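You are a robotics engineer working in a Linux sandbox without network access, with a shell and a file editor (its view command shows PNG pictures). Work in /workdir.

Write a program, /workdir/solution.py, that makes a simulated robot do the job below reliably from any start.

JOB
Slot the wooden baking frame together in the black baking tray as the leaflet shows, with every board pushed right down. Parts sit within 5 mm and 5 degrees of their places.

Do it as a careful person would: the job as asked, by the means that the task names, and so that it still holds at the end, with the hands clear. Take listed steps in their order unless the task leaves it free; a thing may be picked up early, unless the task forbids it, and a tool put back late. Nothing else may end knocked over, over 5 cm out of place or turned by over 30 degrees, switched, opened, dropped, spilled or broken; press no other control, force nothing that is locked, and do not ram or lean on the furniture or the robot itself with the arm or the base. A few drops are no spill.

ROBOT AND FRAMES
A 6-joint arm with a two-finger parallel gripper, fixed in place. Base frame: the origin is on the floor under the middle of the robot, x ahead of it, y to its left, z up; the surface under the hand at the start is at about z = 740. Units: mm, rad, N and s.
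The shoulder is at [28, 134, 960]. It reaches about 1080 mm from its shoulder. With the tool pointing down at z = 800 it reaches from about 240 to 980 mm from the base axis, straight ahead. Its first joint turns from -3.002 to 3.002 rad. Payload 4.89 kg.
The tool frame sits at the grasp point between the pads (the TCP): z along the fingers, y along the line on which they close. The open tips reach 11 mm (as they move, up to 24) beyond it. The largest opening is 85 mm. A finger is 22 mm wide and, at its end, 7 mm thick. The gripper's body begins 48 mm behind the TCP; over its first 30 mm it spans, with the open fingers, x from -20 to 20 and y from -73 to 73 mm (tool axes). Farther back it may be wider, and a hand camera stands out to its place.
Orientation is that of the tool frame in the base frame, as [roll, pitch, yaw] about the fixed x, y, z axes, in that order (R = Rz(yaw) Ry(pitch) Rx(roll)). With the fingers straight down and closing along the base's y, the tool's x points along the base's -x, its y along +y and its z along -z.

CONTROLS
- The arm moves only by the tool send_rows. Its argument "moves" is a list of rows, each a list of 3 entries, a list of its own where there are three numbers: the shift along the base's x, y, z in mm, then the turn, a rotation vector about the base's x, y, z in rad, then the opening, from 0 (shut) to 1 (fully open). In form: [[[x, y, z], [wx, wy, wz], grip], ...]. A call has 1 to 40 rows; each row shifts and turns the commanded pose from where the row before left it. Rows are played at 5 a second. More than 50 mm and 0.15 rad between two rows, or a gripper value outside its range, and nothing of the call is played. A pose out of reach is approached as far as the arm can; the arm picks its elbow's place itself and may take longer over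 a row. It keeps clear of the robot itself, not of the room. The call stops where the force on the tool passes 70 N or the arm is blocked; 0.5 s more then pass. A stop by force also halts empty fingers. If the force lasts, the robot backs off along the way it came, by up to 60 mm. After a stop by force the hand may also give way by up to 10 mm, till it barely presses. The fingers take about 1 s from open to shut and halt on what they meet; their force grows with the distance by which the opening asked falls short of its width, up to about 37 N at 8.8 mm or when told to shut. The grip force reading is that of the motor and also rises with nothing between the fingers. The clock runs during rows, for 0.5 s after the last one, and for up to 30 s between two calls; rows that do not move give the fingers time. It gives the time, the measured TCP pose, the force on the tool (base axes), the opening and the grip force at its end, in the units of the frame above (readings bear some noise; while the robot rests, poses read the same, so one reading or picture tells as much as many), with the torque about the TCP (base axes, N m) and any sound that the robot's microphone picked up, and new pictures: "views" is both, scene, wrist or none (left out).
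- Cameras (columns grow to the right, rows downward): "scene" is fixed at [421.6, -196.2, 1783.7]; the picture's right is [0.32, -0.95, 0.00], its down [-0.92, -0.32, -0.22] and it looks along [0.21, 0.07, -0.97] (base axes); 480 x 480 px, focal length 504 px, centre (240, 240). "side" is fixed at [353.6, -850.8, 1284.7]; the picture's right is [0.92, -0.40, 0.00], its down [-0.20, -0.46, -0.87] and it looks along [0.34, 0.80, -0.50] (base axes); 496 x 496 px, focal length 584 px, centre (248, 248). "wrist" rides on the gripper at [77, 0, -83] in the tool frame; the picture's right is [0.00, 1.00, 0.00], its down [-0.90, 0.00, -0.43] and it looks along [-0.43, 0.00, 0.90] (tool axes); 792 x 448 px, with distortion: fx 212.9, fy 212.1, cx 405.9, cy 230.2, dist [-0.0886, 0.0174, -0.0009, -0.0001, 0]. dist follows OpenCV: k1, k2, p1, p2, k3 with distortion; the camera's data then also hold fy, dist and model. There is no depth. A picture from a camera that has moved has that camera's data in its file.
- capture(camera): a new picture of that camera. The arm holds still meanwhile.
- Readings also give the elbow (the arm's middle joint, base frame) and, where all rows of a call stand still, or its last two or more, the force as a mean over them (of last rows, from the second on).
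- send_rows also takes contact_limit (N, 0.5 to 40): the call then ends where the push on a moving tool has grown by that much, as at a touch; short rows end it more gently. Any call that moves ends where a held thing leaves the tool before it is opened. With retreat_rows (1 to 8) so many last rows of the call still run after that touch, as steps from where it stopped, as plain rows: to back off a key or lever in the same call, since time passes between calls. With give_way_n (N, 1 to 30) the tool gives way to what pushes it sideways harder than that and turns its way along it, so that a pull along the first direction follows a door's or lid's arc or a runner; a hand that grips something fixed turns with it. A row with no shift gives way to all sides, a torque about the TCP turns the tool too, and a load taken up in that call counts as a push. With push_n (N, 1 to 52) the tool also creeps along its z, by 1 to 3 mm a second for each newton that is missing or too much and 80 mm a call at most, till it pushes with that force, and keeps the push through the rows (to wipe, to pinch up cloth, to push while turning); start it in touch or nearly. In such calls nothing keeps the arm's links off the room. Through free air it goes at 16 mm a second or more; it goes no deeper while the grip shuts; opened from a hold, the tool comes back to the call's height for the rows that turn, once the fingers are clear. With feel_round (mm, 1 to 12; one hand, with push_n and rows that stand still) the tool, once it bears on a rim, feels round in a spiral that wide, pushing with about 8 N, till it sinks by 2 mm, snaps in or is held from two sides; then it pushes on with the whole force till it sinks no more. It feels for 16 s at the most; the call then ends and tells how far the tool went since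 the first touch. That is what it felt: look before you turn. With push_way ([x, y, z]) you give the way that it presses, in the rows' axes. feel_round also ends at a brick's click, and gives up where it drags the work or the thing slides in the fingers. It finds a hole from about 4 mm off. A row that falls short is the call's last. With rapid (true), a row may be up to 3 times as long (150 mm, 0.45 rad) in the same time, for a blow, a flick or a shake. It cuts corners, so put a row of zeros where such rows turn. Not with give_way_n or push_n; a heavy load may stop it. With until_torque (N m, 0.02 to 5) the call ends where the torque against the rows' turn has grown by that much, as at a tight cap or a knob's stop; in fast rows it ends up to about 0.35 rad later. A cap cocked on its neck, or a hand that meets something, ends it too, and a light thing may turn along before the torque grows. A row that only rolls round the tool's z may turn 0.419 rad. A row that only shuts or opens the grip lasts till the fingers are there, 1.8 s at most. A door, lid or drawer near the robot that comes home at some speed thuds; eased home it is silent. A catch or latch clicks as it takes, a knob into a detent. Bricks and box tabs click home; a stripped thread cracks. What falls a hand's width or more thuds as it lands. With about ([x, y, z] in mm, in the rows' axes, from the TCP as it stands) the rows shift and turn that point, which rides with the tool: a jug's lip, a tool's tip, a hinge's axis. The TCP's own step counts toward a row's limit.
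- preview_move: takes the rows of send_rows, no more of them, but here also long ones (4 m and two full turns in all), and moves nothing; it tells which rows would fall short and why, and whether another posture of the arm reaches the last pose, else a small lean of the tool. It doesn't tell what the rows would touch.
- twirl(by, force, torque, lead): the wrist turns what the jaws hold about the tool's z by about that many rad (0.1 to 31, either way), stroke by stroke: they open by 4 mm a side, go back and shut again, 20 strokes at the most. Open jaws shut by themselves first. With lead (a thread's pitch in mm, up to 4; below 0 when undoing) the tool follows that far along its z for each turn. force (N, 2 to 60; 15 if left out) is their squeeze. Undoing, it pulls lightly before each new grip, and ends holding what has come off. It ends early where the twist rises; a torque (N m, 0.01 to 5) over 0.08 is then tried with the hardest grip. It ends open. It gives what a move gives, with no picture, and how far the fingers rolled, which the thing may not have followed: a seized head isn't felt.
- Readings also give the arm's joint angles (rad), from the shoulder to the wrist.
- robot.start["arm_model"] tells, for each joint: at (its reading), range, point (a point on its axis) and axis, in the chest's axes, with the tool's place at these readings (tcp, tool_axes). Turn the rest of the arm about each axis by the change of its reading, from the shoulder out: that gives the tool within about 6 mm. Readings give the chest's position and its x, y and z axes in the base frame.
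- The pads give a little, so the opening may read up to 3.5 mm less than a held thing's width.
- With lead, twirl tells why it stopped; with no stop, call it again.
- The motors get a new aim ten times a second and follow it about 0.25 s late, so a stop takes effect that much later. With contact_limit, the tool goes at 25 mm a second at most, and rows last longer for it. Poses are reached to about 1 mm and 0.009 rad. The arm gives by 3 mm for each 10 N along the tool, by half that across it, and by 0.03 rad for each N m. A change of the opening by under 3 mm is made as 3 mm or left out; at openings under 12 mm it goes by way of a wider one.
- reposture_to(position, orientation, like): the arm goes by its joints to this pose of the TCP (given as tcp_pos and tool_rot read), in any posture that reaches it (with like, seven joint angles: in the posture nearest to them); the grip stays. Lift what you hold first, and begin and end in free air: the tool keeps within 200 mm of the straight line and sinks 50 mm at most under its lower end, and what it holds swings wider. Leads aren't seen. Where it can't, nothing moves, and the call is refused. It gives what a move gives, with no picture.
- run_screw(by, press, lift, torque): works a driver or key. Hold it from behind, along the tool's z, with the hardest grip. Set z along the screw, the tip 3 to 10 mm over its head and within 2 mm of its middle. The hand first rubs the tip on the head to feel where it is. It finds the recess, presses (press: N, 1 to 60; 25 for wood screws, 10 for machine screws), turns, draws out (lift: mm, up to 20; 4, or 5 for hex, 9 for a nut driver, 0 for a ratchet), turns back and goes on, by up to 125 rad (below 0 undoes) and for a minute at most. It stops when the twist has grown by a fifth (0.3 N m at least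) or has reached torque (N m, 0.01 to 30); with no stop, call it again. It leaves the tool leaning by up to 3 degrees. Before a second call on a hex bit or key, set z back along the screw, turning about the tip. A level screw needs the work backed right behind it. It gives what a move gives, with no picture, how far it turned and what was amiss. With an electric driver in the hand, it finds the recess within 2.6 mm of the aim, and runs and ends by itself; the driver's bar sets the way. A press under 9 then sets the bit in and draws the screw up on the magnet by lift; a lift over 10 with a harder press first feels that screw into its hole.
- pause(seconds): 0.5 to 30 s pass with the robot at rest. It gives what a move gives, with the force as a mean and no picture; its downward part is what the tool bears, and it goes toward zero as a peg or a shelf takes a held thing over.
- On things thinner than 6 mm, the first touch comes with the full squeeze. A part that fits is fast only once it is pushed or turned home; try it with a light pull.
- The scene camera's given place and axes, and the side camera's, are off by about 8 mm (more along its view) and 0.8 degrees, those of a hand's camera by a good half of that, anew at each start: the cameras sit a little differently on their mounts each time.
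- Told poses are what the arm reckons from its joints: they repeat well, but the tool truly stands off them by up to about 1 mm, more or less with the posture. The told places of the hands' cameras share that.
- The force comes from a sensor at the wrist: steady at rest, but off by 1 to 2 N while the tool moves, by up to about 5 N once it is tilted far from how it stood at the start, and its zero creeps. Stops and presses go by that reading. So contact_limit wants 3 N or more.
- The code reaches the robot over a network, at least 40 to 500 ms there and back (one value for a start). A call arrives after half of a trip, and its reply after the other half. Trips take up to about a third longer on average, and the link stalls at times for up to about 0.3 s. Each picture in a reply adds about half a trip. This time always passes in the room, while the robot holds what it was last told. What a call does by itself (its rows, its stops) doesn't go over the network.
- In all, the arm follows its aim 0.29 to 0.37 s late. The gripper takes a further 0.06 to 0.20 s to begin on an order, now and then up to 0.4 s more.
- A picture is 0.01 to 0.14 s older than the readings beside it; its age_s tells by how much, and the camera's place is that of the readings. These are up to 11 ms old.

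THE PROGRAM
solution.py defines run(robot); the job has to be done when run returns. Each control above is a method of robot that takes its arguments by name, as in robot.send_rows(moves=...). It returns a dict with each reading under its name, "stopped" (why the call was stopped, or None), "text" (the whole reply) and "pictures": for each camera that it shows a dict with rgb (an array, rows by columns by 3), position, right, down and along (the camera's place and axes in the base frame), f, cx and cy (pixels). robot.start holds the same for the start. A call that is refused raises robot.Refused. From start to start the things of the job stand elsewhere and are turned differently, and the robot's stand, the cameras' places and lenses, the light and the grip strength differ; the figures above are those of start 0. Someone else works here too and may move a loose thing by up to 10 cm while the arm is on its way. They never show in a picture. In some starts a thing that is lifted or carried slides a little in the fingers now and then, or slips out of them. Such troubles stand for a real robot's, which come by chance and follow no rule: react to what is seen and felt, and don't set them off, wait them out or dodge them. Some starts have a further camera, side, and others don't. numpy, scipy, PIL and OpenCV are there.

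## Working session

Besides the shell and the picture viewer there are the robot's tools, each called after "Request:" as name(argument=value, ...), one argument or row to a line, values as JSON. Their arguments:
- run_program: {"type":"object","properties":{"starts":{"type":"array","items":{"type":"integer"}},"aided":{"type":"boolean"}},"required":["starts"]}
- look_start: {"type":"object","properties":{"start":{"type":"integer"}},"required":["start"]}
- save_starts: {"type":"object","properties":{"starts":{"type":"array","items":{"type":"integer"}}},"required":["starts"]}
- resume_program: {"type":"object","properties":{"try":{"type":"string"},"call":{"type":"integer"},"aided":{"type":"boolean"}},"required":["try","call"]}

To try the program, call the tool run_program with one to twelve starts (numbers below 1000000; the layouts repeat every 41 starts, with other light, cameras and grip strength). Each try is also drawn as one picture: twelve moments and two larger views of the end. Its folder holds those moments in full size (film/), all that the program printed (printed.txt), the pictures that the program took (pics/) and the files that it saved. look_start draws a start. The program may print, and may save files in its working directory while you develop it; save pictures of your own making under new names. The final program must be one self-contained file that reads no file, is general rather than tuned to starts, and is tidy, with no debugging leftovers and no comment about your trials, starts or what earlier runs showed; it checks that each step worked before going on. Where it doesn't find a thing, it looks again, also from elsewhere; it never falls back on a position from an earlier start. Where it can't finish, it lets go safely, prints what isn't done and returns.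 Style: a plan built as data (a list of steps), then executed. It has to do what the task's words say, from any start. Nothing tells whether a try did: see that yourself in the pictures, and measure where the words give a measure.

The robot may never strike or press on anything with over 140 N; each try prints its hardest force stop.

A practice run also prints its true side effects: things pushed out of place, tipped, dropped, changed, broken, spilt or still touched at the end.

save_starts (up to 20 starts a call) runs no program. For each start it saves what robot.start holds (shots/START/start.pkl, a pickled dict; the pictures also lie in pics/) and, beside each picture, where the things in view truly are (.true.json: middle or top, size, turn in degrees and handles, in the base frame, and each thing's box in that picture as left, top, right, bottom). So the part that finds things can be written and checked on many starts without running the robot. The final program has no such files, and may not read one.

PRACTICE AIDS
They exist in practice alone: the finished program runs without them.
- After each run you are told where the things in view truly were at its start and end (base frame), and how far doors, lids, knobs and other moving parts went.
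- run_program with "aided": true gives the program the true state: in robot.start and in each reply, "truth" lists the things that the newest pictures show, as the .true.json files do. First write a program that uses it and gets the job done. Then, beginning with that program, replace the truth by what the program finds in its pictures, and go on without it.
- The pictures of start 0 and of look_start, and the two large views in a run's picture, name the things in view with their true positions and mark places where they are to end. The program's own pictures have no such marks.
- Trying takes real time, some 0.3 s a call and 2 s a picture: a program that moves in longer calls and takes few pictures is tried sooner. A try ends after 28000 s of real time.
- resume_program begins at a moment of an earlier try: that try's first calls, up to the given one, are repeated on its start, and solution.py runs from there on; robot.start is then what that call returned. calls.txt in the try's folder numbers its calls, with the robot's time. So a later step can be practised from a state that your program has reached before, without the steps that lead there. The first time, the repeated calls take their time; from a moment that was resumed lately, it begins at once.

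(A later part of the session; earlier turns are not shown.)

View /workdir/dev/o.png

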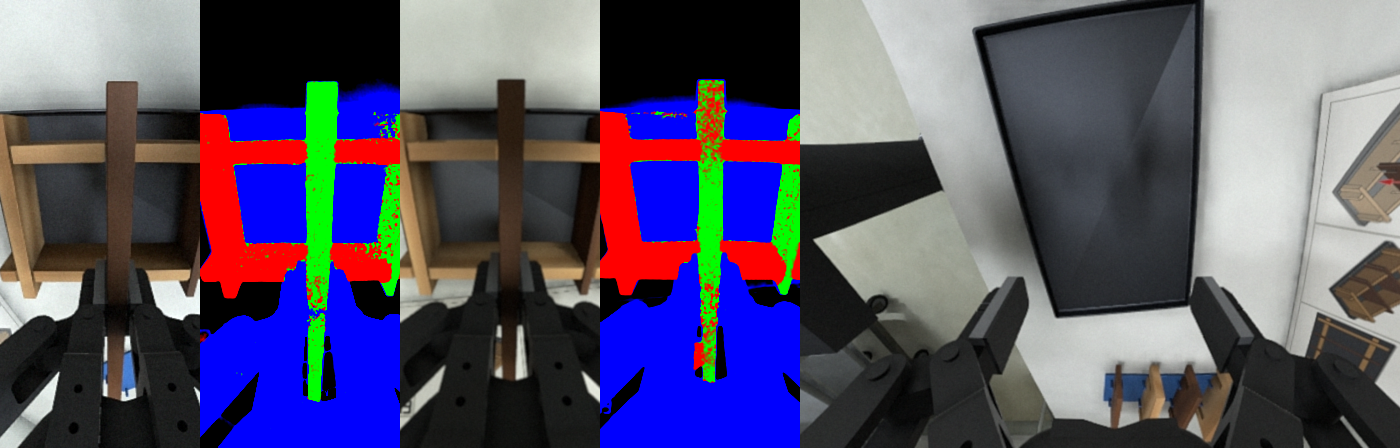

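```bash
cd /workdir && ls && cat dev/part1_vision.py
```

```text
dev
pics
runs
shots
solution.py
start0
"""Slot the wooden baking frame together in the black baking tray.

The fixed camera tells roughly where things are. The hand camera, calibrated on
the tray, then measures each thing by fitting its known edges to the picture.
Lengths are in mm, angles in rad, forces in N; poses are 4 x 4 matrices.
"""
from dataclasses import dataclass

import cv2
import numpy as np
from scipy.spatial.transform import Rotation

GAMMA = 2.2
TABLE = 740.0
STAND_TOP = TABLE + 6.0
TRAY_FLOOR = TABLE + 4.0
HEIGHT = 58.0                      # of every board
SLOT_DEPTH, CHAMFER = 29.3, 2.0
RAIL_Y, END_X, DIVIDER_X = 60.0, 132.0, 44.0    # places, from the tray's middle
THICK_SLOT, THIN_SLOT = 15.4, 10.3
BITE = 11.0                        # the TCP grips this far under a board's top


# ---------------------------------------------------------------- geometry

def pose(at=(0, 0, 0), turn=(0, 0, 0)):
    matrix = np.eye(4)
    matrix[:3, :3] = Rotation.from_rotvec(turn).as_matrix()
    matrix[:3, 3] = at
    return matrix


def level(x, y, z, yaw=0.0):
    return pose((x, y, z), (0, 0, yaw))


def lifted(frame, by):
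    return pose((0, 0, by)) @ frame


def at_height(frame, z):
    return lifted(frame, z - frame[2, 3])


def apply(frame, points):
    return points @ frame[:3, :3].T + frame[:3, 3]


def turn_of(frame):
    return Rotation.from_matrix(frame[:3, :3]).as_rotvec()


def yaw_of(frame):
    return np.arctan2(frame[1, 0], frame[0, 0])


def wrap(angle, period=2 * np.pi):
    return (angle + period / 2) % period - period / 2


def unit(vectors):
    return vectors / np.linalg.norm(vectors, axis=-1, keepdims=True)


def apart(a, b):
    return np.linalg.norm(a[:2, 3] - b[:2, 3])


def facing(frame, yaw):
    """The frame or its half turn about z, whichever points nearer to yaw."""
    return frame if abs(wrap(yaw_of(frame) - yaw)) <= np.pi / 2 else frame @ level(0, 0, 0, np.pi)


def hidden_by(boxes, frame, eye, points):
    """Which points the boxes (low and high corners in frame) hide from the eye."""
    back = np.linalg.inv(frame)
    eye = apply(back, eye)
    rays = apply(back, points) - eye + 1e-7
    a = (boxes[None, :, 0] - eye) / rays[:, None]
    b = (boxes[None, :, 1] - eye) / rays[:, None]
    enter, leave = np.minimum(a, b).max(2), np.maximum(a, b).min(2)
    short = 1 - 1.5 / np.linalg.norm(rays, axis=1)[:, None]
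    return ((enter < leave) & (enter < short) & (leave > 0)).any(1)


inv = np.linalg.inv
DOWN = pose(turn=(0, np.pi, 0))    # fingers down, hand camera on the side of -x
HOLD = inv(pose((0, 0, HEIGHT / 2 - BITE)) @ DOWN)     # a gripped board, in the tool frame


# ------------------------------------------------------------------ shapes

class Shape:
    """An outline in x and z, drawn out along y, with points along its edges."""

    def __init__(self, name, colour, outline, width, boxes, core):
        self.name, self.colour = name, colour
        outline = np.array(outline, float)
        self.half = np.array([outline[:, 0].max(), width / 2, outline[:, 1].max()])
        self.boxes = np.sort(np.array(boxes, float), axis=1) + [[0.1], [-0.1]]
        self.core = np.array(core, float)
        corners = np.insert(outline, 1, 0, axis=1)
        ahead = np.roll(corners, -1, axis=0)
        y = np.array([0.0, 1.0, 0.0])
        normals = np.cross(y, unit(ahead - corners))
        normals *= np.sign((normals * corners).sum(1) @ np.linalg.norm(ahead - corners, axis=1))
        side = y * width / 2
        rows = []
        for i, (a, b) in enumerate(zip(corners, ahead)):
            for p, q, other in ((a - side, b - side, -y), (a + side, b + side, y),
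                                (a - side, a + side, normals[i - 1])):
                length = np.linalg.norm(q - p)
                if length > 6:
                    count = int(length / (1.5 if length < 16 else 3))
                    rows += [(p + s * unit(q - p), unit(q - p), normals[i], other)
                             for s in np.linspace(2, length - 2, count)]
        self.points, self.tangents, self.face_a, self.face_b = np.array(rows).transpose(1, 0, 2)


def board(name, colour, length, thickness, slots, slots_up):
    """A board on its edge, with slots (middle, width) cut to half its height."""
    x, y, z = length / 2, thickness / 2, HEIGHT / 2
    root = z - SLOT_DEPTH
    cuts = sorted([-x, x] + [side * middle + wall * width / 2 for middle, width in slots
                             for side in (-1, 1) for wall in (-1, 1)])
    outline, boxes = [], [((-x, -y, -z), (x, y, root))]
    core = [(u, 0, -z / 2) for u in np.linspace(4 - x, x - 4, 10)]
    for a, b in zip(cuts[::2], cuts[1::2]):
        outline += [(a, root), (a, z - CHAMFER), (a + CHAMFER, z),
                    (b - CHAMFER, z), (b, z - CHAMFER), (b, root)]
        boxes += [((a, -y, root), (b, y, z - CHAMFER)), ((a + CHAMFER, -y, root), (b - CHAMFER, y, z))]
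        core += [(u, 0, z - 5) for u in np.linspace(a + 5, b - 5, 2 + int((b - a) / 50))]
    outline[0], outline[-1] = (-x, -z), (x, -z)
    flip = np.array([1, 1, 1 if slots_up else -1])
    return Shape(name, colour, np.array(outline) * flip[::2], thickness,
                 np.array(boxes) * flip, np.array(core) * flip)


def tray(length, width, height, wall):
    x, y, z = length / 2, width / 2, height / 2
    walls = [((-x, s * y, -z), (x, s * (y - wall), z)) for s in (-1, 1)]
    walls += [((s * x, -y, -z), (s * (x - wall), y, z)) for s in (-1, 1)]
    core = [(u, s * (y - 7), z) for u in np.linspace(7 - x, x - 7, 8) for s in (-1, 1)]
    core += [(s * (x - 7), v, z) for v in np.linspace(7 - y, y - 7, 6) for s in (-1, 1)]
    return Shape("baking tray", "black", [(-x, -z), (x, -z), (x, z), (-x, z)], width,
                 walls + [((-x, -y, -z), (x, y, wall - z))], core)


TRAY = tray(332, 192, 15.6, 3)
LONG = board("long board", "pale", 320, 14, [(END_X, THICK_SLOT), (DIVIDER_X, THIN_SLOT)], True)
END = board("end board", "pale", 180, 14, [(RAIL_Y, THICK_SLOT)], False)
DIVIDER = board("thin divider", "dark", 180, 9, [(RAIL_Y, THICK_SLOT)], False)

# How far a fit may move a thing along and about its own axes (standard deviations).
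ON_TABLE = (30, 30, 0.02, 1e-4, 1e-4, 0.3)
STANDING = (30, 30, 0.3, 0.003, 0.001, 0.3)
IN_HAND = (10, 2, 8, 0.002, 1e-4, 0.01)
MOUNT = (6, 6, 6, 0.01, 0.01, 0.01)


@dataclass(eq=False)
class Thing:
    shape: Shape
    pose: np.ndarray
    slack: tuple = STANDING
    score: float = 0.0


# ------------------------------------------------------------------ vision

class View:
    """A picture with its camera, and maps of the colours that matter."""

    def __init__(self, picture, mount=np.eye(4), tool=None, opening=0.0):
        self.rgb = np.asarray(picture["rgb"], np.float32)
        axes = np.column_stack([picture[key] for key in ("right", "down", "along")])
        self.told = pose(picture["position"], Rotation.from_matrix(axes).as_rotvec())
        self.camera = self.told @ mount
        self.focal = np.array([picture["f"], picture.get("fy", picture["f"])])
        self.centre = np.array([picture["cx"], picture["cy"]]) - 0.5
        self.dist = picture.get("dist", np.zeros(5))
        self.tool, gap = tool, opening / 2
        finger = [((-22, gap, -120), (22, gap + 45, -12)), ((-14, gap - 2, -20), (14, gap + 22, 26))]
        self.gripper = np.sort([((-22, -50, -120), (22, 50, -52)), *finger, *np.multiply(finger, [1, -1, 1])], axis=1)
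        self.light = (self.rgb / 255) ** GAMMA
        self.maps = self.colour_maps()

    def colour_maps(self):
        smooth = cv2.GaussianBlur(self.rgb, (0, 0), 0.7)
        pixels = smooth[::4, ::4].reshape(-1, 3)
        light = pixels.min(1)
        table = np.median(pixels[light >= np.percentile(light, 80)], axis=0)
        r, g, b = np.moveaxis(smooth / table, 2, 0)

        def ramp(value, low, high):
            return np.clip((value - low) / (high - low), 0, 1)

        warmth, redness = (r - b) / (r + b + 0.1), (r - g) / (r + g + 0.1)
        wood = np.maximum(ramp(warmth, 0.11, 0.19) * ramp(redness, 0.025, 0.055),
                          ramp(warmth, 0.05, 0.09) * ramp(redness, 0.04, 0.065))
        yellow = ramp((g - b) / np.maximum(r - b, 1e-3) + 0.3 * np.maximum(g - 0.38, 0), 0.375, 0.445)
        grey = (1 - wood) * ramp(warmth, -0.28, -0.2)
        return {"wood": wood, "pale": wood * yellow, "dark": wood * (1 - yellow),
                "black": grey * ramp(g, 0.62, 0.5)}

    def pixels(self, local):
        """Pixels of points in the camera's own frame; far off the picture if behind it."""
        depth = np.maximum(local[..., 2], 1.0)
        x, y = np.clip(local[..., 0] / depth, -4, 4), np.clip(local[..., 1] / depth, -4, 4)
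        k1, k2, p1, p2, k3 = self.dist
        r2 = x * x + y * y
        gain = 1 + r2 * (k1 + r2 * (k2 + r2 * k3))
        bent = np.stack([x * gain + 2 * p1 * x * y + p2 * (r2 + 2 * x * x),
                         y * gain + 2 * p2 * x * y + p1 * (r2 + 2 * y * y)], axis=-1)
        return bent * self.focal + self.centre

    def project(self, points):
        return self.pixels(apply(inv(self.camera), points))

    def shows(self, points, others=(), border=4, hand=True):
        """Which points lie in the picture, hidden neither by the hand nor by the others."""
        pixels, eye = self.project(points), self.camera[:3, 3]
        seen = ((pixels > border) & (pixels < np.array(self.rgb.shape[1::-1]) - border)).all(1)
        if hand and self.tool is not None:
            seen &= ~hidden_by(self.gripper, self.tool, eye, points)
        for other in others:
            seen &= ~hidden_by(other.shape.boxes, other.pose, eye, points)
        return seen


def sample(image, pixels):
    pixels = pixels.astype(np.float32)
    return cv2.remap(image, pixels[..., 0], pixels[..., 1], cv2.INTER_LINEAR, borderMode=cv2.BORDER_REPLICATE)


def rate(view, shape, rest, spots, others=()):
    """How well the picture shows the shape at each spot (x, y, yaw), from 0 to 1.

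    rest is its pose at the spot (0, 0, 0). Its colour must lie within its outline, and not round it.
    """
    half = np.abs(rest[:3, :3]) @ shape.half
    cos, sin = np.cos(spots[:, 2:]), np.sin(spots[:, 2:])
    eye = view.camera[:2, 3] - spots[:, :2]
    eye = np.hstack([cos * eye[:, :1] + sin * eye[:, 1:], cos * eye[:, 1:] - sin * eye[:, :1]])

    def mean(colour, x, y, z):
        x, y, z = np.broadcast_arrays(spots[:, :1] + cos * x - sin * y, spots[:, 1:2] + sin * x + cos * y, z)
        points = np.stack([x, y, z], axis=-1)
        seen = view.shows(points.reshape(-1, 3), others).reshape(x.shape)
        return (sample(view.maps[colour], view.project(points)) * seen).sum(1), seen.sum(1)

    inside, count = mean(shape.colour, *apply(rest, shape.core).T)
    score = inside / np.maximum(count, 0.35 * len(shape.core))
    for axis in (0, 1):
        spill = count = 0
        for side in (-1, 1):
            broad = half[1 - axis] > 20
            ring = [np.linspace(-0.8, 0.8, 8) * half[1 - axis] if broad else 0] * 2
            ring[axis] = side * (half[axis] + (6 if broad else np.array([6, 15, 25])))
            z = rest[2, 3] + np.where(side * eye[:, axis:axis + 1] > half[axis] + 6, -half[2], half[2])
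            total, seen = mean(shape.colour, *ring, z)
            spill, count = spill + total, count + seen
        score *= 1 - (spill + 0.15) / (count + 0.5)
    return score


def grid(middle, reach, step):
    """All spots (x, y, yaw) within reach of the middle."""
    axes = [m + s * np.arange(-round(r / s), round(r / s) + 1) for m, r, s in zip(middle, reach, step)]
    return np.stack(np.meshgrid(*axes, indexing="ij"), axis=-1).reshape(-1, 3)


def search(view, shape, rest, spots, others=(), most=1):
    """The best of the spots for the shape, each clear of the better ones, as things."""
    probes = apply(rest, shape.core)[[0, 4, 9]]
    likely = np.zeros(len(spots))
    cos, sin = np.cos(spots[:, 2]), np.sin(spots[:, 2])
    size = np.array(view.rgb.shape[1::-1]) - 1
    for x, y, z in probes:
        points = np.column_stack([spots[:, 0] + cos * x - sin * y, spots[:, 1] + sin * x + cos * y,
                                  np.full(len(spots), z)])
        u, v = np.clip(view.project(points), 0, size).round().astype(int).T
        likely += view.maps[shape.colour][v, u]
    spots = spots[likely >= min(1.5, likely.max())]
    scores = np.concatenate([rate(view, shape, rest, part, others)
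                             for part in np.array_split(spots, 1 + len(spots) // 3000)])
    found = []
    while len(found) < most and scores.max() > 0:
        best = spots[scores.argmax()]
        near = grid(best, (4, 4, 0.03), (1.4, 1.4, 0.01))
        fine = rate(view, shape, rest, near, others)
        x, y, yaw = near[fine > fine.max() - 0.01].mean(0)
        found.append(Thing(shape, level(x, y, 0, yaw) @ rest, score=fine.max()))
        offset = apply(inv(level(x, y, 0, yaw)), np.column_stack([spots[:, :2], 0 * scores]))
        room = np.abs(rest[:2, :3]) @ shape.half + 25
        scores = np.where((np.abs(offset[:, :2]) < room).all(1), 0, scores)
    return found


def find_edges(view, thing, others, reach):
    """Match the thing's edges with those in the picture, up to reach pixels away.

    Gives the numbers of the shape's points that were sought, and for each of them
    the edge's pixel and normal in the picture and how far off that is (nan for none).
    """
    shape = thing.shape
    sight = unit(apply(inv(thing.pose), view.camera[:3, 3]) - shape.points)
    a, b = (sight * shape.face_a).sum(1), (sight * shape.face_b).sum(1)
    usable = (np.maximum(a, b) > 0.1) & (np.minimum(a, b) < 0.004)
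    coarse = reach > 3
    if not coarse and shape is not TRAY:
        square = np.abs((shape.face_a * shape.face_b).sum(1)) < 0.1
        usable |= square & (np.minimum(a, b) > 0.05)
    index = np.flatnonzero(usable)
    index = index[view.shows(apply(thing.pose, shape.points[index]), [thing, *others], border=8)]
    if not len(index):
        return index, np.zeros((0, 2)), np.zeros((0, 2)), np.zeros(0)
    points = shape.points[index]
    pixels = view.project(apply(thing.pose, points))
    along = unit(view.project(apply(thing.pose, points + 0.5 * shape.tangents[index])) - pixels)
    outward = view.project(apply(thing.pose, points + shape.face_a[index] + shape.face_b[index])) - pixels
    normals = along[:, ::-1] * [1, -1]
    normals *= np.where((normals * outward).sum(1) < 0, -1, 1)[:, None]

    steps = np.arange(-reach - 1, reach + 1.01, 0.25)
    image = view.maps[shape.colour] if coarse else view.light
    profile = sum(sample(image, (pixels + k * along)[:, None] + steps[:, None] * normals[:, None])
                  for k in (-1, 0, 1)) / 3
    drop = profile[:, :-6] - profile[:, 6:]
    strength = drop / 0.25 if coarse else np.linalg.norm(drop, axis=2) / (
        0.065 * GAMMA * profile.mean((1, 2))[:, None] ** (1 - 1 / GAMMA) + 1e-4)
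    steps = steps[3:-3]
    before, here, after = strength[:, :-2], strength[:, 1:-1], strength[:, 2:]
    peaks = (here >= before) & (here >= after) & (here > 1)
    best = (peaks * here * np.exp(-0.5 * (steps[1:-1] / reach) ** 2)).argmax(1)
    rows = np.arange(len(best))
    before, here, after = before[rows, best], here[rows, best], after[rows, best]
    shift = steps[best + 1] + 0.125 * (before - after) / np.minimum(before - 2 * here + after, -1e-6)
    return index, pixels + shift[:, None] * normals, normals, np.where(peaks[rows, best], shift, np.nan)


def fit(views, things, others=(), calibrate=False, reaches=(10, 6, 4, 2.5, 2, 1.5)):
    """Move the things till their edges lie on those of the pictures.

    With calibrate, the hand camera's place on its mount is fitted too. Each thing's
    score becomes the share of its edges that match, in the view where that is least.
    """
    starts = [thing.pose for thing in things]
    mount = inv(views[0].told) @ views[0].camera
    slack = np.concatenate([thing.slack for thing in things] + [MOUNT if calibrate else [1e-6] * 6])
    change = np.zeros(len(slack))
    for reach in reaches:
        blocks, misses, shares = [], [], np.zeros((len(views), len(things)))
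        for v, view in enumerate(views):
            for t, thing in enumerate(things):
                rest = [other for other in (*things, *others) if other is not thing]
                index, pixels, normals, off = find_edges(view, thing, rest, reach)
                found = np.isfinite(off)
                points, pixels, normals = thing.shape.points[index[found]], pixels[found], normals[found]
                to_camera = inv(view.camera) @ thing.pose
                local = apply(to_camera, points)
                miss = ((view.pixels(local) - pixels) * normals).sum(1)
                slope = np.column_stack([((view.pixels(local + 0.01 * axis) - pixels) * normals).sum(1) - miss
                                         for axis in np.eye(3)]) / 0.01
                own = slope @ to_camera[:3, :3]
                block = np.zeros((len(miss), len(slack)))
                block[:, 6 * t:6 * t + 6] = np.hstack([own, np.cross(points, own)])
                block[:, -6:] = -np.hstack([slope, np.cross(local, slope)])
                blocks.append(block)
                misses.append(miss)
                shares[v, t] = (np.abs(miss) < 0.8).sum() / max(len(index), 30)
        jacobian, miss = np.vstack(blocks) * slack, np.concatenate(misses)
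        step = np.zeros(len(slack))
        for scale in reach * np.array([1, 0.6, 0.4, 0.3, 0.2, 0.2, 0.2]):
            weighted = jacobian.T / (1 + ((miss + jacobian @ step) / scale) ** 2)
            step = -np.linalg.solve(weighted @ jacobian + np.eye(len(slack)), weighted @ miss + change / slack)
        change += step * slack
        moves = [pose(part[:3], part[3:]) for part in change.reshape(-1, 6)]
        for thing, start, move, share in zip(things, starts, moves, shares.min(0)):
            thing.pose, thing.score = start @ move, share
        for view in views:
            view.camera = view.told @ mount @ moves[-1]


def fit_lengthwise(view, thing, others, span):
    """Slide a board along its length till its ends and slots match the picture, and fit it there.

    Tells whether the picture leaves no doubt about that place.
    """
    shape, eye = thing.shape, view.camera[:3, 3]
    x, y = np.meshgrid(np.arange(-shape.half[0] - span, shape.half[0] + span, 0.7),
                       np.array([-0.85, 0, 0.85]) * shape.half[1])
    top = apply(thing.pose, np.column_stack([x.ravel(), y.ravel(), np.full(x.size, shape.half[2])]))
    top = top[view.shows(top, others)]
    beyond = eye + 4 * (top - eye)
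    clear = view.shows(beyond, [other for other in others if other.shape.colour == shape.colour], hand=False)
    if not clear.any():
        return False
    evidence = 2 * sample(view.maps[shape.colour], view.project(top[clear])[None])[0] - 1
    shifts = np.arange(-span, span + 0.5)
    gains = np.array([evidence[hidden_by(shape.boxes, thing.pose @ pose((shift, 0, 0)), eye, beyond[clear])].sum()
                      for shift in shifts])
    best = shifts[(gains - 0.1 * np.abs(shifts)).argmax()]
    thing.pose = thing.pose @ pose((best, 0, 0))
    fit([view], [thing], others, reaches=(4, 2.5, 2, 1.5))
    return gains.max() - gains[np.abs(shifts - best) > 4].max() > 6


def survey(view, shape, rest, most, others=(), middle=(720, -120), reach=(400, 720)):
    """Search a stretch of the table for the shape, turned any way."""
    spots = grid((*middle, 0), (*reach, 0), (6, 6, 1))
    top = np.column_stack([spots[:, :2], np.full(len(spots), rest[2, 3])])
    u, v = np.clip(view.project(top), 0, np.array(view.rgb.shape[1::-1]) - 1).round().astype(int).T
    spots = spots[(view.maps[shape.colour][v, u] > 0.4) & view.shows(top)]
    if not len(spots):
        return []
    yaws = np.arange(0, np.pi, 8 / shape.half[0])
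    spots = np.column_stack([np.repeat(spots[:, :2], len(yaws), axis=0), np.tile(yaws, len(spots))])
    return search(view, shape, rest, spots, others, most)


def candidates(view, guess, others=()):
    """Where the picture shows the thing's colour and outline: near the guess, then farther off."""
    shape, rest = guess.shape, level(0, 0, guess.pose[2, 3])
    near = grid((*guess.pose[:2, 3], yaw_of(guess.pose)), (24, 24, 0.1), (4, 4, 0.025))
    for find, least in ((lambda: search(view, shape, rest, near, others), 0.7),
                        (lambda: survey(view, shape, rest, 1, others, guess.pose[:2, 3], (140, 140)), 0.55)):
        for thing in find():
            if thing.score > least:
                thing.pose, thing.slack = facing(thing.pose, yaw_of(guess.pose)), guess.slack
                yield thing


def sight(view, guess, others=()):
    """The thing, fitted to the picture's edges; None if it is not there."""
    for thing in candidates(view, guess, others):
        fit([view], [thing], others)
        if thing.shape is not TRAY and thing.score > 0.3:
            fit_lengthwise(view, thing, others, 60)
        if thing.score > 0.55:
            return thing
    return None


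def sight_held(view, shape, others):
    """How the board lies between the fingers; None if the picture does not tell.

    A tilt is believed only where it fits the picture clearly better than a level hold.
    """
    best, merit = None, 0.45
    for pitch in np.radians([0, -3, 3, -6, 6, -10, 10]):
        thing = Thing(shape, view.tool @ pose(turn=(0, pitch, 0)) @ HOLD, IN_HAND)
        fit([view], [thing], others, reaches=(10, 6, 4, 2.5))
        if fit_lengthwise(view, thing, others, 40) and thing.score - 0.08 * bool(pitch) > merit:
            best, merit = thing, thing.score - 0.08 * bool(pitch)
        if merit > 0.85:
            break
    return best
```

```bash
cd /workdir && cat dev/part2_job.py
```

```text
# --------------------------------------------------------------------- arm

FULL_OPENING, OPEN = 85.0, 38.0
HOVER = 41.0                       # from a grip up to where the open tips clear the board
SEATED_Z = TRAY_FLOOR + HEIGHT / 2
TRAVEL_Z = 895.0                   # a carried board clears the standing ones
GRASP_REACH, LOOK_REACH = 905.0, 890.0    # from the first joint's axis, fingers down
CAMERA_OUT = 77.0
PARK = level(300, 250, 1030) @ DOWN


class Mishap(Exception):
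    """A step went wrong in a way that another try may mend."""


class Arm:
    def __init__(self, robot):
        self.robot = robot
        self.read(robot.start)
        self.aim, self.opening = self.pose, min(self.width, FULL_OPENING)
        self.axis = (np.array(robot.start["chest position"]) + robot.start["arm_model"]["point"][0])[:2]

    def read(self, reply):
        self.pose = pose(reply["tcp_pos"], Rotation.from_euler("xyz", reply["tool_rot"]).as_rotvec())
        self.width = reply["width"]
        self.force = np.array(reply.get("mean force", reply["ft_force"]))

    def radius(self, frame):
        return np.linalg.norm(frame[:2, 3] - self.axis)

    def within(self, frame, reach):
        """The frame, drawn in towards the arm if it is farther out than reach."""
        inward = unit(self.axis - frame[:2, 3]) * max(0.0, self.radius(frame) - reach)
        return pose((*inward, 0)) @ frame

    def play(self, rows, **options):
        """Send rows of (shift, turn); gives why they were stopped, if they were."""
        moves = [[list(map(float, shift)), list(map(float, turn)), self.opening / FULL_OPENING]
                 for shift, turn in rows]
        for first in range(0, len(moves), 40):
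            reply = self.robot.send_rows(moves=moves[first:first + 40], **options)
            self.read(reply)
            if reply["stopped"]:
                self.aim = self.pose
                return reply["stopped"]
        return None

    def move(self, *path, step=40.0, rest=1, **options):
        """Go through the poses in straight lines, at most step mm a row."""
        rows = []
        for goal in path:
            shift, turn = goal[:3, 3] - self.aim[:3, 3], turn_of(goal @ inv(self.aim))
            count = int(np.ceil(max(np.linalg.norm(shift) / step, np.linalg.norm(turn) / 0.14) - 1e-3))
            shares = [0.5, *[1.0] * (count - 1), 0.5] if count > 2 else [1.0] * count
            rows += [(shift * share / sum(shares), turn * share / sum(shares)) for share in shares]
            self.aim = goal
        stopped = self.play(rows + [(np.zeros(3), np.zeros(3))] * rest, **options)
        if np.linalg.norm(self.pose[:3, 3] - self.aim[:3, 3]) > 15:
            self.aim = self.pose
        return stopped

    def trim(self, goal):
        """Take out what is left of the error after a move to the goal."""
        for _ in range(3):
            shift, turn = goal[:3, 3] - self.pose[:3, 3], turn_of(goal @ inv(self.pose))
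            shift = np.where(np.abs(shift) > 0.6, shift, 0)
            turn = np.where(np.abs(turn) > 0.005, turn, 0)
            if not shift.any() and not turn.any():
                break
            self.play([(shift, turn), (np.zeros(3), np.zeros(3))])
        self.aim = goal

    def grip(self, opening):
        self.opening = opening
        self.move(rest=4)

    def view(self, mount):
        picture = self.robot.capture(camera="wrist")["pictures"]["wrist"]
        return View(picture, mount, self.pose, self.width)


# --------------------------------------------------------------------- job

@dataclass(frozen=True)
class Place:
    """Where a board belongs, from the tray's middle."""
    shape: Shape
    x: float
    y: float

    def on(self, tray_pose):
        yaw = 0 if self.shape is LONG else np.pi / 2
        return at_height(tray_pose @ level(self.x, self.y, 0, yaw), SEATED_Z)


TRAY_REST = level(0, 0, TABLE + TRAY.half[2])
BOARD_REST = level(0, 0, STAND_TOP + HEIGHT / 2)
CALIBRATION_VIEWS = [(0, 50, 900, -1.7), (-60, -50, 980, -0.6), (-10, 0, 860, 0.5), (-30, -50, 900, 1.7)]


class Job:
    def __init__(self, robot):
        self.robot, self.arm = robot, Arm(robot)
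        self.mount = np.eye(4)
        self.scene_error = np.zeros(3)
        self.tray = None
        self.loose = []            # boards still to be put in
        self.frame = {}            # place -> board in the tray
        self.held = None           # board in the hand, with its pose in the tool frame
        self.drawn = np.zeros(3)   # how far the stand has been drawn from its place

    # ---- getting about

    def go(self, goal):
        """Travel above everything to the goal, keeping in front of the leaflet."""
        arm = self.arm
        z = max(TRAVEL_Z, min(goal[2, 3], arm.aim[2, 3]))
        start = at_height(arm.aim, max(arm.aim[2, 3], z))
        end = at_height(goal, max(goal[2, 3], z))
        path = [start, end, goal]
        turn = yaw_of(end @ DOWN) - yaw_of(start @ DOWN)
        if apart(start, end) > 120 or abs(turn) > 0.3:
            limit = 800.0
            if self.tray:
                swing = self.held.shape.half[0] if self.held else 40
                limit = self.tray.pose[0, 3] + np.abs(self.tray.pose[0, :3]) @ TRAY.half + 30 - swing
            a, b = (pose((min(0, limit - p[0, 3]), 0, 0)) @ p for p in (start, end))
            half_way = level(*(a[:3, 3] + b[:3, 3]) / 2, yaw_of(start @ DOWN) + turn / 2) @ DOWN
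            path[1:1] = [a, half_way, b]
        stopped = arm.move(*path, step=32.0 if self.held else 45.0)
        if stopped:
            raise Mishap(f"the arm was stopped on its way ({stopped})")

    def handy(self, frame):
        """The frame or its half turn, whichever suits the wrist better."""
        yaw = np.clip(yaw_of(self.arm.aim @ DOWN), -0.3, 0.3)
        return facing(frame, yaw)

    def look_down(self, frame, z):
        """A picture with the hand camera over the frame's origin."""
        tool = at_height(frame @ pose((CAMERA_OUT, 0, 0)), z) @ DOWN
        self.go(self.arm.within(tool, LOOK_REACH - 0.3 * max(0, z - 900)))
        return self.arm.view(self.mount)

    # ---- finding things

    def find_things(self):
        """Clear the fixed camera's view and find the tray and the loose boards in it."""
        self.go(PARK)
        view = View(self.robot.capture(camera="scene")["pictures"]["scene"])
        view.camera = pose(self.scene_error) @ view.camera
        if self.tray is None or self.tray.score == 0:
            trays = survey(view, TRAY, TRAY_REST, 1)
            if not trays or trays[0].score < 0.4:
                raise Mishap("the tray is not to be seen")
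            self.move_tray(trays[0])
        self.loose = []
        for shape in (LONG, END, DIVIDER):
            left = 2 - sum(thing.shape is shape for thing in (*self.frame.values(), self.held) if thing)
            known = [*self.frame.values(), *self.loose]
            self.loose += [thing for thing in survey(view, shape, BOARD_REST, left, known) if thing.score > 0.4]

    def move_tray(self, seen):
        """Note the tray's new place; the boards in it have gone along."""
        if self.tray:
            seen.pose = facing(seen.pose, yaw_of(self.tray.pose))
            for thing in self.frame.values():
                thing.pose = seen.pose @ inv(self.tray.pose) @ thing.pose
        self.tray, seen.slack = seen, ON_TABLE

    def calibrate(self):
        """Measure the tray from four sides, and with it how the hand camera sits on its mount."""
        if self.tray.score == 0:
            self.find_things()
        rough, views, spots = self.tray, [], []
        for dx, dy, z, yaw in CALIBRATION_VIEWS:
            x, y = self.tray.pose[:2, 3]
            views.append(self.look_down(level(x + dx, y + dy, 0, yaw), z))
            seen = next(candidates(views[-1], self.tray), None)
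            if seen is None:
                self.tray.score = 0
                raise Mishap("the hand camera does not find the tray")
            self.tray = seen
            spots.append(seen.pose[:3, 3])
        self.tray.pose = level(*np.mean(spots, axis=0), yaw_of(self.tray.pose))
        fit(views, [self.tray], calibrate=True, reaches=(16, 12, 8, 6, 4, 2.5, 2, 1.5))
        if self.tray.score < 0.7:
            self.tray.score = 0
            raise Mishap("the views of the tray do not agree")
        self.mount = inv(views[0].told) @ views[0].camera
        error = self.tray.pose[:3, 3] - rough.pose[:3, 3]
        if np.linalg.norm(error) < 50:
            self.scene_error += error
            for thing in self.loose:
                thing.pose = pose(error) @ thing.pose

    def mates(self, board):
        """The other loose boards in the same stand."""
        return [thing for thing in self.loose if thing is not board and apart(thing.pose, board.pose) < 220
                and abs(apply(inv(board.pose), thing.pose[:3, 3])[0]) < 30]

    def measure_loose(self, board):
        """Look at a board from above, along its length, till it is where it was expected."""
        z = 900
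        for _ in range(4):
            frame = self.handy(board.pose)
            view = self.look_down(frame @ pose((45 - board.shape.half[0], 0, 0)), z)
            seen = sight(view, board, list(self.frame.values()))
            if seen is None:
                if z > 900:
                    break
                z = 1000
                continue
            expected, z = apart(seen.pose, board.pose) < 20, 900
            for thing in (*self.mates(board), board):
                thing.pose = seen.pose @ inv(board.pose) @ thing.pose
            if expected:
                board.pose = self.handy(board.pose)
                return
        self.loose.remove(board)
        raise Mishap(f"the {board.shape.name} is not where it was")

    def measure_frame(self, view, others=()):
        """Find the tray and the boards in it anew."""
        boards = list(self.frame.values())
        before = self.tray.pose
        fit([view], [self.tray], [*boards, *others], reaches=(6, 4, 2.5, 2))
        if self.tray.score < 0.6:
            self.tray.pose = before
            seen = sight(view, self.tray, others)
            if seen is None:
                self.tray.score = 0
                raise Mishap("the tray is not where it was")
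            self.move_tray(seen)
        if boards:
            fit([view], boards, [self.tray, *others], reaches=(6, 4, 2.5, 2, 1.5))

    def measure_held(self, view):
        """See how the board lies between the fingers."""
        thing = sight_held(view, self.held.shape, list(self.frame.values()))
        if thing is None:
            raise Mishap(f"the hold on the {self.held.shape.name} is not clear")
        self.held.pose = inv(view.tool) @ thing.pose
        return thing

    # ---- handling boards

    def grasp(self, board):
        """Take a standing board by the middle of its top, after a last look from close by."""
        arm, name = self.arm, board.shape.name

        def tool():
            return level(*board.pose[:3, 3], yaw_of(board.pose)) @ inv(HOLD)

        arm.opening = OPEN
        self.go(lifted(tool(), HOVER))
        view, others = arm.view(self.mount), [thing for thing in self.frame.values() if thing is not board]
        seen = Thing(board.shape, board.pose)
        fit([view], [seen], others)
        if not fit_lengthwise(view, seen, others, 30) or seen.score < 0.5:
            raise Mishap(f"the {name} is not under the hand")
        board.pose = seen.pose
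        arm.move(lifted(tool(), HOVER))
        arm.trim(lifted(tool(), HOVER))
        if arm.move(tool(), step=5.0, contact_limit=6):
            raise Mishap(f"the fingers met something above the {name}")
        arm.grip(0)
        if not self.holds(board.shape):
            arm.grip(OPEN)
            raise Mishap(f"the fingers did not close on the {name}")

    def holds(self, shape):
        return abs(self.arm.width - 2 * shape.half[1]) < 2.5

    def draw_in(self, far):
        """Bring a board into reach by drawing its stand along with the nearest board in it."""
        arm, mates = self.arm, self.mates(far)
        if not mates:
            raise Mishap(f"the {far.shape.name} is out of reach")
        handle = min(mates, key=lambda thing: arm.radius(thing.pose))
        self.measure_loose(handle)
        normal = far.pose[:3, 1] * np.sign(far.pose[:2, 1] @ (arm.axis - far.pose[:2, 3]))
        ways = [way for way in range(200) if arm.radius(pose(way * normal) @ far.pose) < GRASP_REACH - 3]
        if not ways:
            raise Mishap(f"the {far.shape.name} is out of reach")
        self.grasp(handle)
        shift = self.slide((ways[0] + 2) * normal)
        arm.grip(OPEN)
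        self.drawn += shift
        for thing in (far, *mates):
            thing.pose = pose(shift) @ thing.pose

    def slide(self, shift):
        start = self.arm.pose[:3, 3]
        self.arm.move(pose(shift) @ self.arm.aim, step=5.0, contact_limit=8)
        return (self.arm.pose[:3, 3] - start) * [1, 1, 0]

    def fetch(self, shape):
        if not any(thing.shape is shape for thing in self.loose):
            self.find_things()
        boards = [thing for thing in self.loose if thing.shape is shape]
        if not boards:
            raise Mishap(f"no {shape.name} is to be seen")
        board = max(boards, key=lambda thing: self.arm.radius(thing.pose))
        self.arm.opening = OPEN
        self.measure_loose(board)
        if self.arm.radius(board.pose) > GRASP_REACH:
            self.draw_in(board)
            self.measure_loose(board)
        self.grasp(board)
        self.loose.remove(board)
        self.held = Thing(shape, HOLD, IN_HAND)
        if self.drawn.any() and len(self.frame) == 5:
            self.drawn += self.slide(-self.drawn)
        self.arm.move(lifted(self.arm.aim, 25), step=10.0, rest=0)

    def seat(self, place):
        """Where the board has to go, given the long boards that stand already."""
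        rails = [(p, thing) for p, thing in self.frame.items() if p.shape is LONG and p != place]
        if not rails:
            return place.on(self.tray.pose)
        yaw = yaw_of(self.tray.pose)
        if place.shape is LONG:
            other, rail = rails[0]
            middle = apply(facing(rail.pose, yaw), np.array([0, place.y - other.y, 0]))
            return level(*middle[:2], SEATED_Z, yaw_of(rail.pose))
        a, b = (apply(facing(rail.pose, yaw), np.array([place.x, 0, 0])) for _, rail in rails)
        return level(*(a + b)[:2] / 2, SEATED_Z, np.arctan2(*(b - a)[1::-1]))

    def put_down(self, place):
        """Line the held board up over its place, push it right down and let go."""
        arm = self.arm
        seat = self.handy(self.seat(place))
        back = -35 if place.shape is LONG else 0
        self.go(at_height(seat @ pose((back, 0, 0)), TRAVEL_Z) @ DOWN)
        view = arm.view(self.mount)
        self.measure_frame(view, [self.measure_held(view)])
        seat = facing(self.seat(place), yaw_of(seat))
        clear = 20 if place.shape is LONG else HEIGHT + 8
        above = lifted(seat @ inv(self.held.pose), clear)
        arm.move(at_height(above, max(above[2, 3], TRAVEL_Z - 10)), above, step=20.0)
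        self.measure_held(arm.view(self.mount))
        tool = seat @ inv(self.held.pose)
        above = lifted(tool, clear)
        arm.move(above)
        arm.trim(above)
        if arm.move(lifted(tool, 5), step=4.0, contact_limit=6):
            arm.move(lifted(tool, 5), step=3.0, contact_limit=14)
        if arm.pose[2, 3] - tool[2, 3] < 8:
            arm.move(lifted(tool, -8), step=1.5, contact_limit=10)
        if not self.holds(place.shape):
            raise Mishap(f"the {place.shape.name} has left the hand")
        if arm.pose[2, 3] - tool[2, 3] > 4.5:
            arm.move(at_height(arm.aim, above[2, 3]), step=6.0)
            raise Mishap(f"the {place.shape.name} does not go right down")
        arm.grip(OPEN)
        self.frame[place] = Thing(place.shape, seat)
        self.held = None

    def inspect(self):
        across = self.handy(self.tray.pose @ level(0, 0, 0, np.pi / 2))
        self.measure_frame(self.look_down(across @ pose((-25, 0, 0)), 900))

    def put_in(self, shape, x, y):
        place = Place(shape, x, y)
        if self.held and not self.holds(shape):
            self.held = None
            self.arm.grip(OPEN)
            self.arm.view(self.mount)
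            self.look_down(self.arm.aim @ DOWN, 1000)
            self.find_things()
            if not any(t.shape is shape and t.score > 0.6 for t in self.loose): raise SystemError('fell')
        if self.tray.score == 0:
            self.find_things()
        if place not in self.frame:
            if not self.held:
                self.fetch(shape)
            self.put_down(place)
        self.inspect()

    def leave(self):
        self.go(at_height(self.arm.aim, 950))


PLAN = [
    ("find the parts", Job.find_things),
    ("measure the tray", Job.calibrate),
    ("stand the first long board in the tray", Job.put_in, LONG, 0, RAIL_Y),
    ("stand the second long board in the tray", Job.put_in, LONG, 0, -RAIL_Y),
    ("slot in the first end board", Job.put_in, END, END_X, 0),
    ("slot in the second end board", Job.put_in, END, -END_X, 0),
    ("slot in the first divider", Job.put_in, DIVIDER, DIVIDER_X, 0),
    ("slot in the second divider", Job.put_in, DIVIDER, -DIVIDER_X, 0),
    ("take the hand away", Job.leave),
]


def run(robot):
    job = Job(robot)
    for words, step, *arguments in PLAN:
        for _ in range(4):
            try:
                step(job, *arguments)
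                break
            except Mishap as mishap:
                print(f"{words}: {mishap}")
        else:
            return
```

```bash
cd /workdir && cat dev/shim.py dev/build.sh dev/rec.py dev/t_cal.py dev/lg; ls dev runs tries 2>/dev/null | head -150
```

```text
# ======================= practice shim (not part of the final program) =======================
import pickle as _pk, traceback as _tb, time as _time
_LOG = []; _REC = []; _STD = ('time','tcp_pos','tool_rot','ft_force','mean force','moment','width','finger_force','joint angles','elbow','chest position','chest axes',"joints allow a turn about the tool's z of")
def _log(*a): _LOG.append(' '.join(str(x) for x in a))
def _fmt(M):
    return '(%.1f %.1f %.1f y%.2f p%.2f r%.2f)' % (*M[:3, 3], np.degrees(wrap(yaw_of(M), np.pi)), np.degrees(np.arcsin(np.clip(M[2, 0], -1, 1))), np.degrees(np.arcsin(np.clip(M[2, 1], -1, 1))))
class _Robot:
    def __init__(s, r): s.r = r; s.start = r.start; s.Refused = r.Refused; s.n = 0; s.last = {}; _REC.append(('start', {}, r.start))
    def __getattr__(s, name):
        def call(**kw):
            rep = getattr(s.r, name)(**kw); s.n += 1; _REC.append((name, kw, rep))
            if name == 'capture':
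                _log(f'  #{s.n} capture', kw['camera'])
                if 'truth' in rep:
                    now = sorted((t['name'][:5], *t['centre'], t['yaw'], t['tilt']) for t in rep['truth'])
                    new = [t for t in now if t not in s.last]; s.last.update({t: 1 for t in new})
                    if new: _log('     TRUTH', ' '.join('%s(%d %d %d y%d t%d)' % t for t in new))
            elif 'tcp_pos' in rep:
                mv = kw.get('moves', [[[0]*3,[0]*3,0]]); d = np.sum([m[0] for m in mv], 0)
                extra = [l for l in rep['text'].split('\n') if l.split(':')[0] not in _STD]
                _log(f"  #{s.n} t{rep['time']:.0f} n{len(mv)} d{np.round(d,1).tolist()}", {k: v for k, v in kw.items() if k != 'moves'} or '', '->', rep['tcp_pos'], 'F', np.round(rep.get('mean force', rep['ft_force']),1).tolist(), 'w', rep['width'], ('STOP ' + rep['stopped'][8:75]) if rep['stopped'] else '', [e for e in extra if not e.startswith('stopped')] or '')
            else: _log(f'  #{s.n}', name, rep.get('text', '')[:200])
            return rep
        return call
def _wrap(name):
    f = getattr(Job, name, None)
    if f is None: return
    def g(job, *a, **k):
        if name in ('fetch', 'put_down', 'draw_in', 'calibrate', 'stand_up', 'press', 'mend', 'true_up'): _log('==', name, [getattr(getattr(x, 'shape', x), 'name', '') for x in a])
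        r = f(job, *a, **k)
        if name == 'find_things': _log('   found', _fmt(job.tray.pose), [(t.shape.name[:4], _fmt(t.pose), round(float(t.score), 2)) for t in job.loose])
        if name == 'calibrate': _log('   mount', job.mount[:3, 3].round(2), np.degrees(turn_of(job.mount)).round(2), 'tray', _fmt(job.tray.pose), round(job.tray.score, 2), 'scene', job.scene_error.round())
        if name == 'grasp': _log('   grasped', _fmt(a[0].pose))
        if name == 'measure_held' and job.held: _log('   held', _fmt(inv(HOLD) @ job.held.pose), r and round(r.score, 2))
        if name == 'measure_frame': _log('   tray', _fmt(job.tray.pose), round(job.tray.score, 2), ' '.join('%s%s%.2f' % (p.shape.name[0], _fmt(inv(p.on(job.tray.pose)) @ facing(t.pose, yaw_of(p.on(job.tray.pose)))), t.score) for p, t in job.frame.items()))
        return r
    setattr(Job, name, g)
    for i, st in enumerate(PLAN):
        if st[1] is f: PLAN[i] = (st[0], g, *st[2:])
for _n in ('find_things', 'calibrate', 'grasp', 'measure_held', 'measure_frame', 'fetch', 'put_down', 'draw_in', 'stand_up', 'press', 'mend', 'true_up'): _wrap(_n)
_sight = sight
def sight(view, guess, *a):
    r = _sight(view, guess, *a); _log('   sight', guess.shape.name, 'guess', _fmt(guess.pose), r and (_fmt(r.pose), round(float(r.score), 2))); return r
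_run = run; _print = print
def print(*a): _log('PRINT', *a); _print(*a)
def run(robot):
    try: _run(_Robot(robot))
    except SystemError as e: print(e)
    except Exception: print(_tb.format_exc()[-600:])
    finally:
        if type(robot).__name__ != 'Replay':
            open('log.txt', 'w').write('\n'.join(_LOG) + '\n')
            for _, _, rep in _REC:
                for p in rep.get('pictures', {}).values():
                    if not isinstance(p['rgb'], bytes): p['rgb'] = cv2.imencode('.png', np.ascontiguousarray(p['rgb']))[1].tobytes()
            _pk.dump(_REC, open('rec.pkl', 'wb'))
#!/bin/bash
cd /workdir; cat dev/part1_vision.py dev/part2_job.py > dev/core.py
if [ "$1" = final ]; then cp dev/core.py solution.py; else cat dev/core.py dev/shim.py > solution.py; fi
python3 -c "import solution"
import pickle, numpy as np, cv2, sys
sys.path.insert(0,'/workdir/dev')
import core as C
from scipy.spatial.transform import Rotation
def load(run):
    R=pickle.load(open(f'/workdir/runs/{run}/rec.pkl','rb'))
    return R
def dec(p):
    p=dict(p)
    if isinstance(p['rgb'],bytes): p['rgb']=cv2.imdecode(np.frombuffer(p['rgb'],np.uint8),cv2.IMREAD_UNCHANGED)
    return p
def toolat(R,n):
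    while 'tcp_pos' not in R[n][2]: n-=1
    r=R[n][2]; return C.pose(r['tcp_pos'],Rotation.from_euler('xyz',r['tool_rot']).as_rotvec()), r['width']
def view(R,n,mount=np.eye(4)):
    pics=R[n][2]['pictures']
    if 'wrist' in pics and R[n][1].get('camera','wrist')=='wrist':
        t,w=toolat(R,n); return C.View(dec(pics['wrist']),mount,t,w)
    return C.View(dec(pics[R[n][1].get('camera','scene')]))
def draw(v,things,scale=1,img=None):
    im=np.ascontiguousarray((v.rgb if img is None else img).clip(0,255).astype(np.uint8)[...,::-1])
    im=cv2.resize(im,None,fx=scale,fy=scale,interpolation=cv2.INTER_CUBIC)
    for t in things:
        P=C.apply(t.pose,t.shape.points); P=P[v.shows(P,things)]
        for u,w in (v.project(P)+0.5)*scale-0.5: cv2.circle(im,(int(round(u)),int(round(w))),0 if scale<2 else 1,(0,255,0),-1)
    return im
def maps(v):
    return np.stack([v.maps['pale'],v.maps['dark'],v.maps['black']],-1)*255
import sys; sys.path.insert(0,'/workdir/dev')
from rec import *
from core import *
def calib(R,ns=None):
    caps=[n for n,(a,k,r) in enumerate(R) if a=='capture' and k['camera']=='wrist']
    t=[t for t in R[caps[0]][2]['truth'] if t['name'].startswith('black')][0]
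    vs=[view(R,n) for n in (ns or caps[:4])]
    T=Thing(TRAY,level(*t['centre'][:2],TABLE+TRAY.half[2],np.radians(t['yaw'])),ON_TABLE); T0=T.pose
    fit(vs,[T],calibrate=True,reaches=(16,12,8,6,4,2.5,2,1.5))
    return inv(vs[0].told)@vs[0].camera,T,T0
if __name__=='__main__':
  for run in sys.argv[1:]:
    R=load(run); M,T,T0=calib(R)
    print(run,M[:3,3].round(2),np.degrees(turn_of(M)).round(2),'tray err',(inv(T0)@T.pose)[:2,3].round(1),round(T.score,2))
#!/bin/bash
# lg run pattern before after
grep -v " n2 d" /workdir/runs/$1/log.txt | grep -m1 -B${3:-12} -A${4:-0} -E "$2" | cut -c1-${5:-200} | sed "s/{'contact_limit': \([0-9]*\)}/cl\1/; s/the force on the tool changed.*//"
dev:
b2.py
build.sh
bundle.py
col.py
core.py
exp_head.py
fitgeo.py
geo.py
layouts.py
lg
o.png
part1_vision.py
part2_job.py
rec.py
sheet.py
sheet_scene_0.png
sheet_scene_12.png
sheet_scene_24.png
sheet_scene_36.png
sheet_side_0.png
sheet_side_12.png
sheet_side_24.png
sheet_side_36.png
shim.py
t.png
t2.png
t_cal.py
t_h2.py
t_held.py
t_len.py
test_survey.py
truth.txt

runs:
002_start1
004_start0
005_start0
007_start0
008_start1
009_start15
009_start17
009_start21
009_start5
010_start0
011_start0
011_start1
011_start15
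011_start35
012_start0
012_start1
012_start15
012_start2
012_start3
012_start35
013_start0
013_start1
013_start15
013_start2
013_start3
013_start35
014_start10
014_start11
014_start12
014_start13
014_start4
014_start5
014_start6
014_start7
014_start8
014_start9
```

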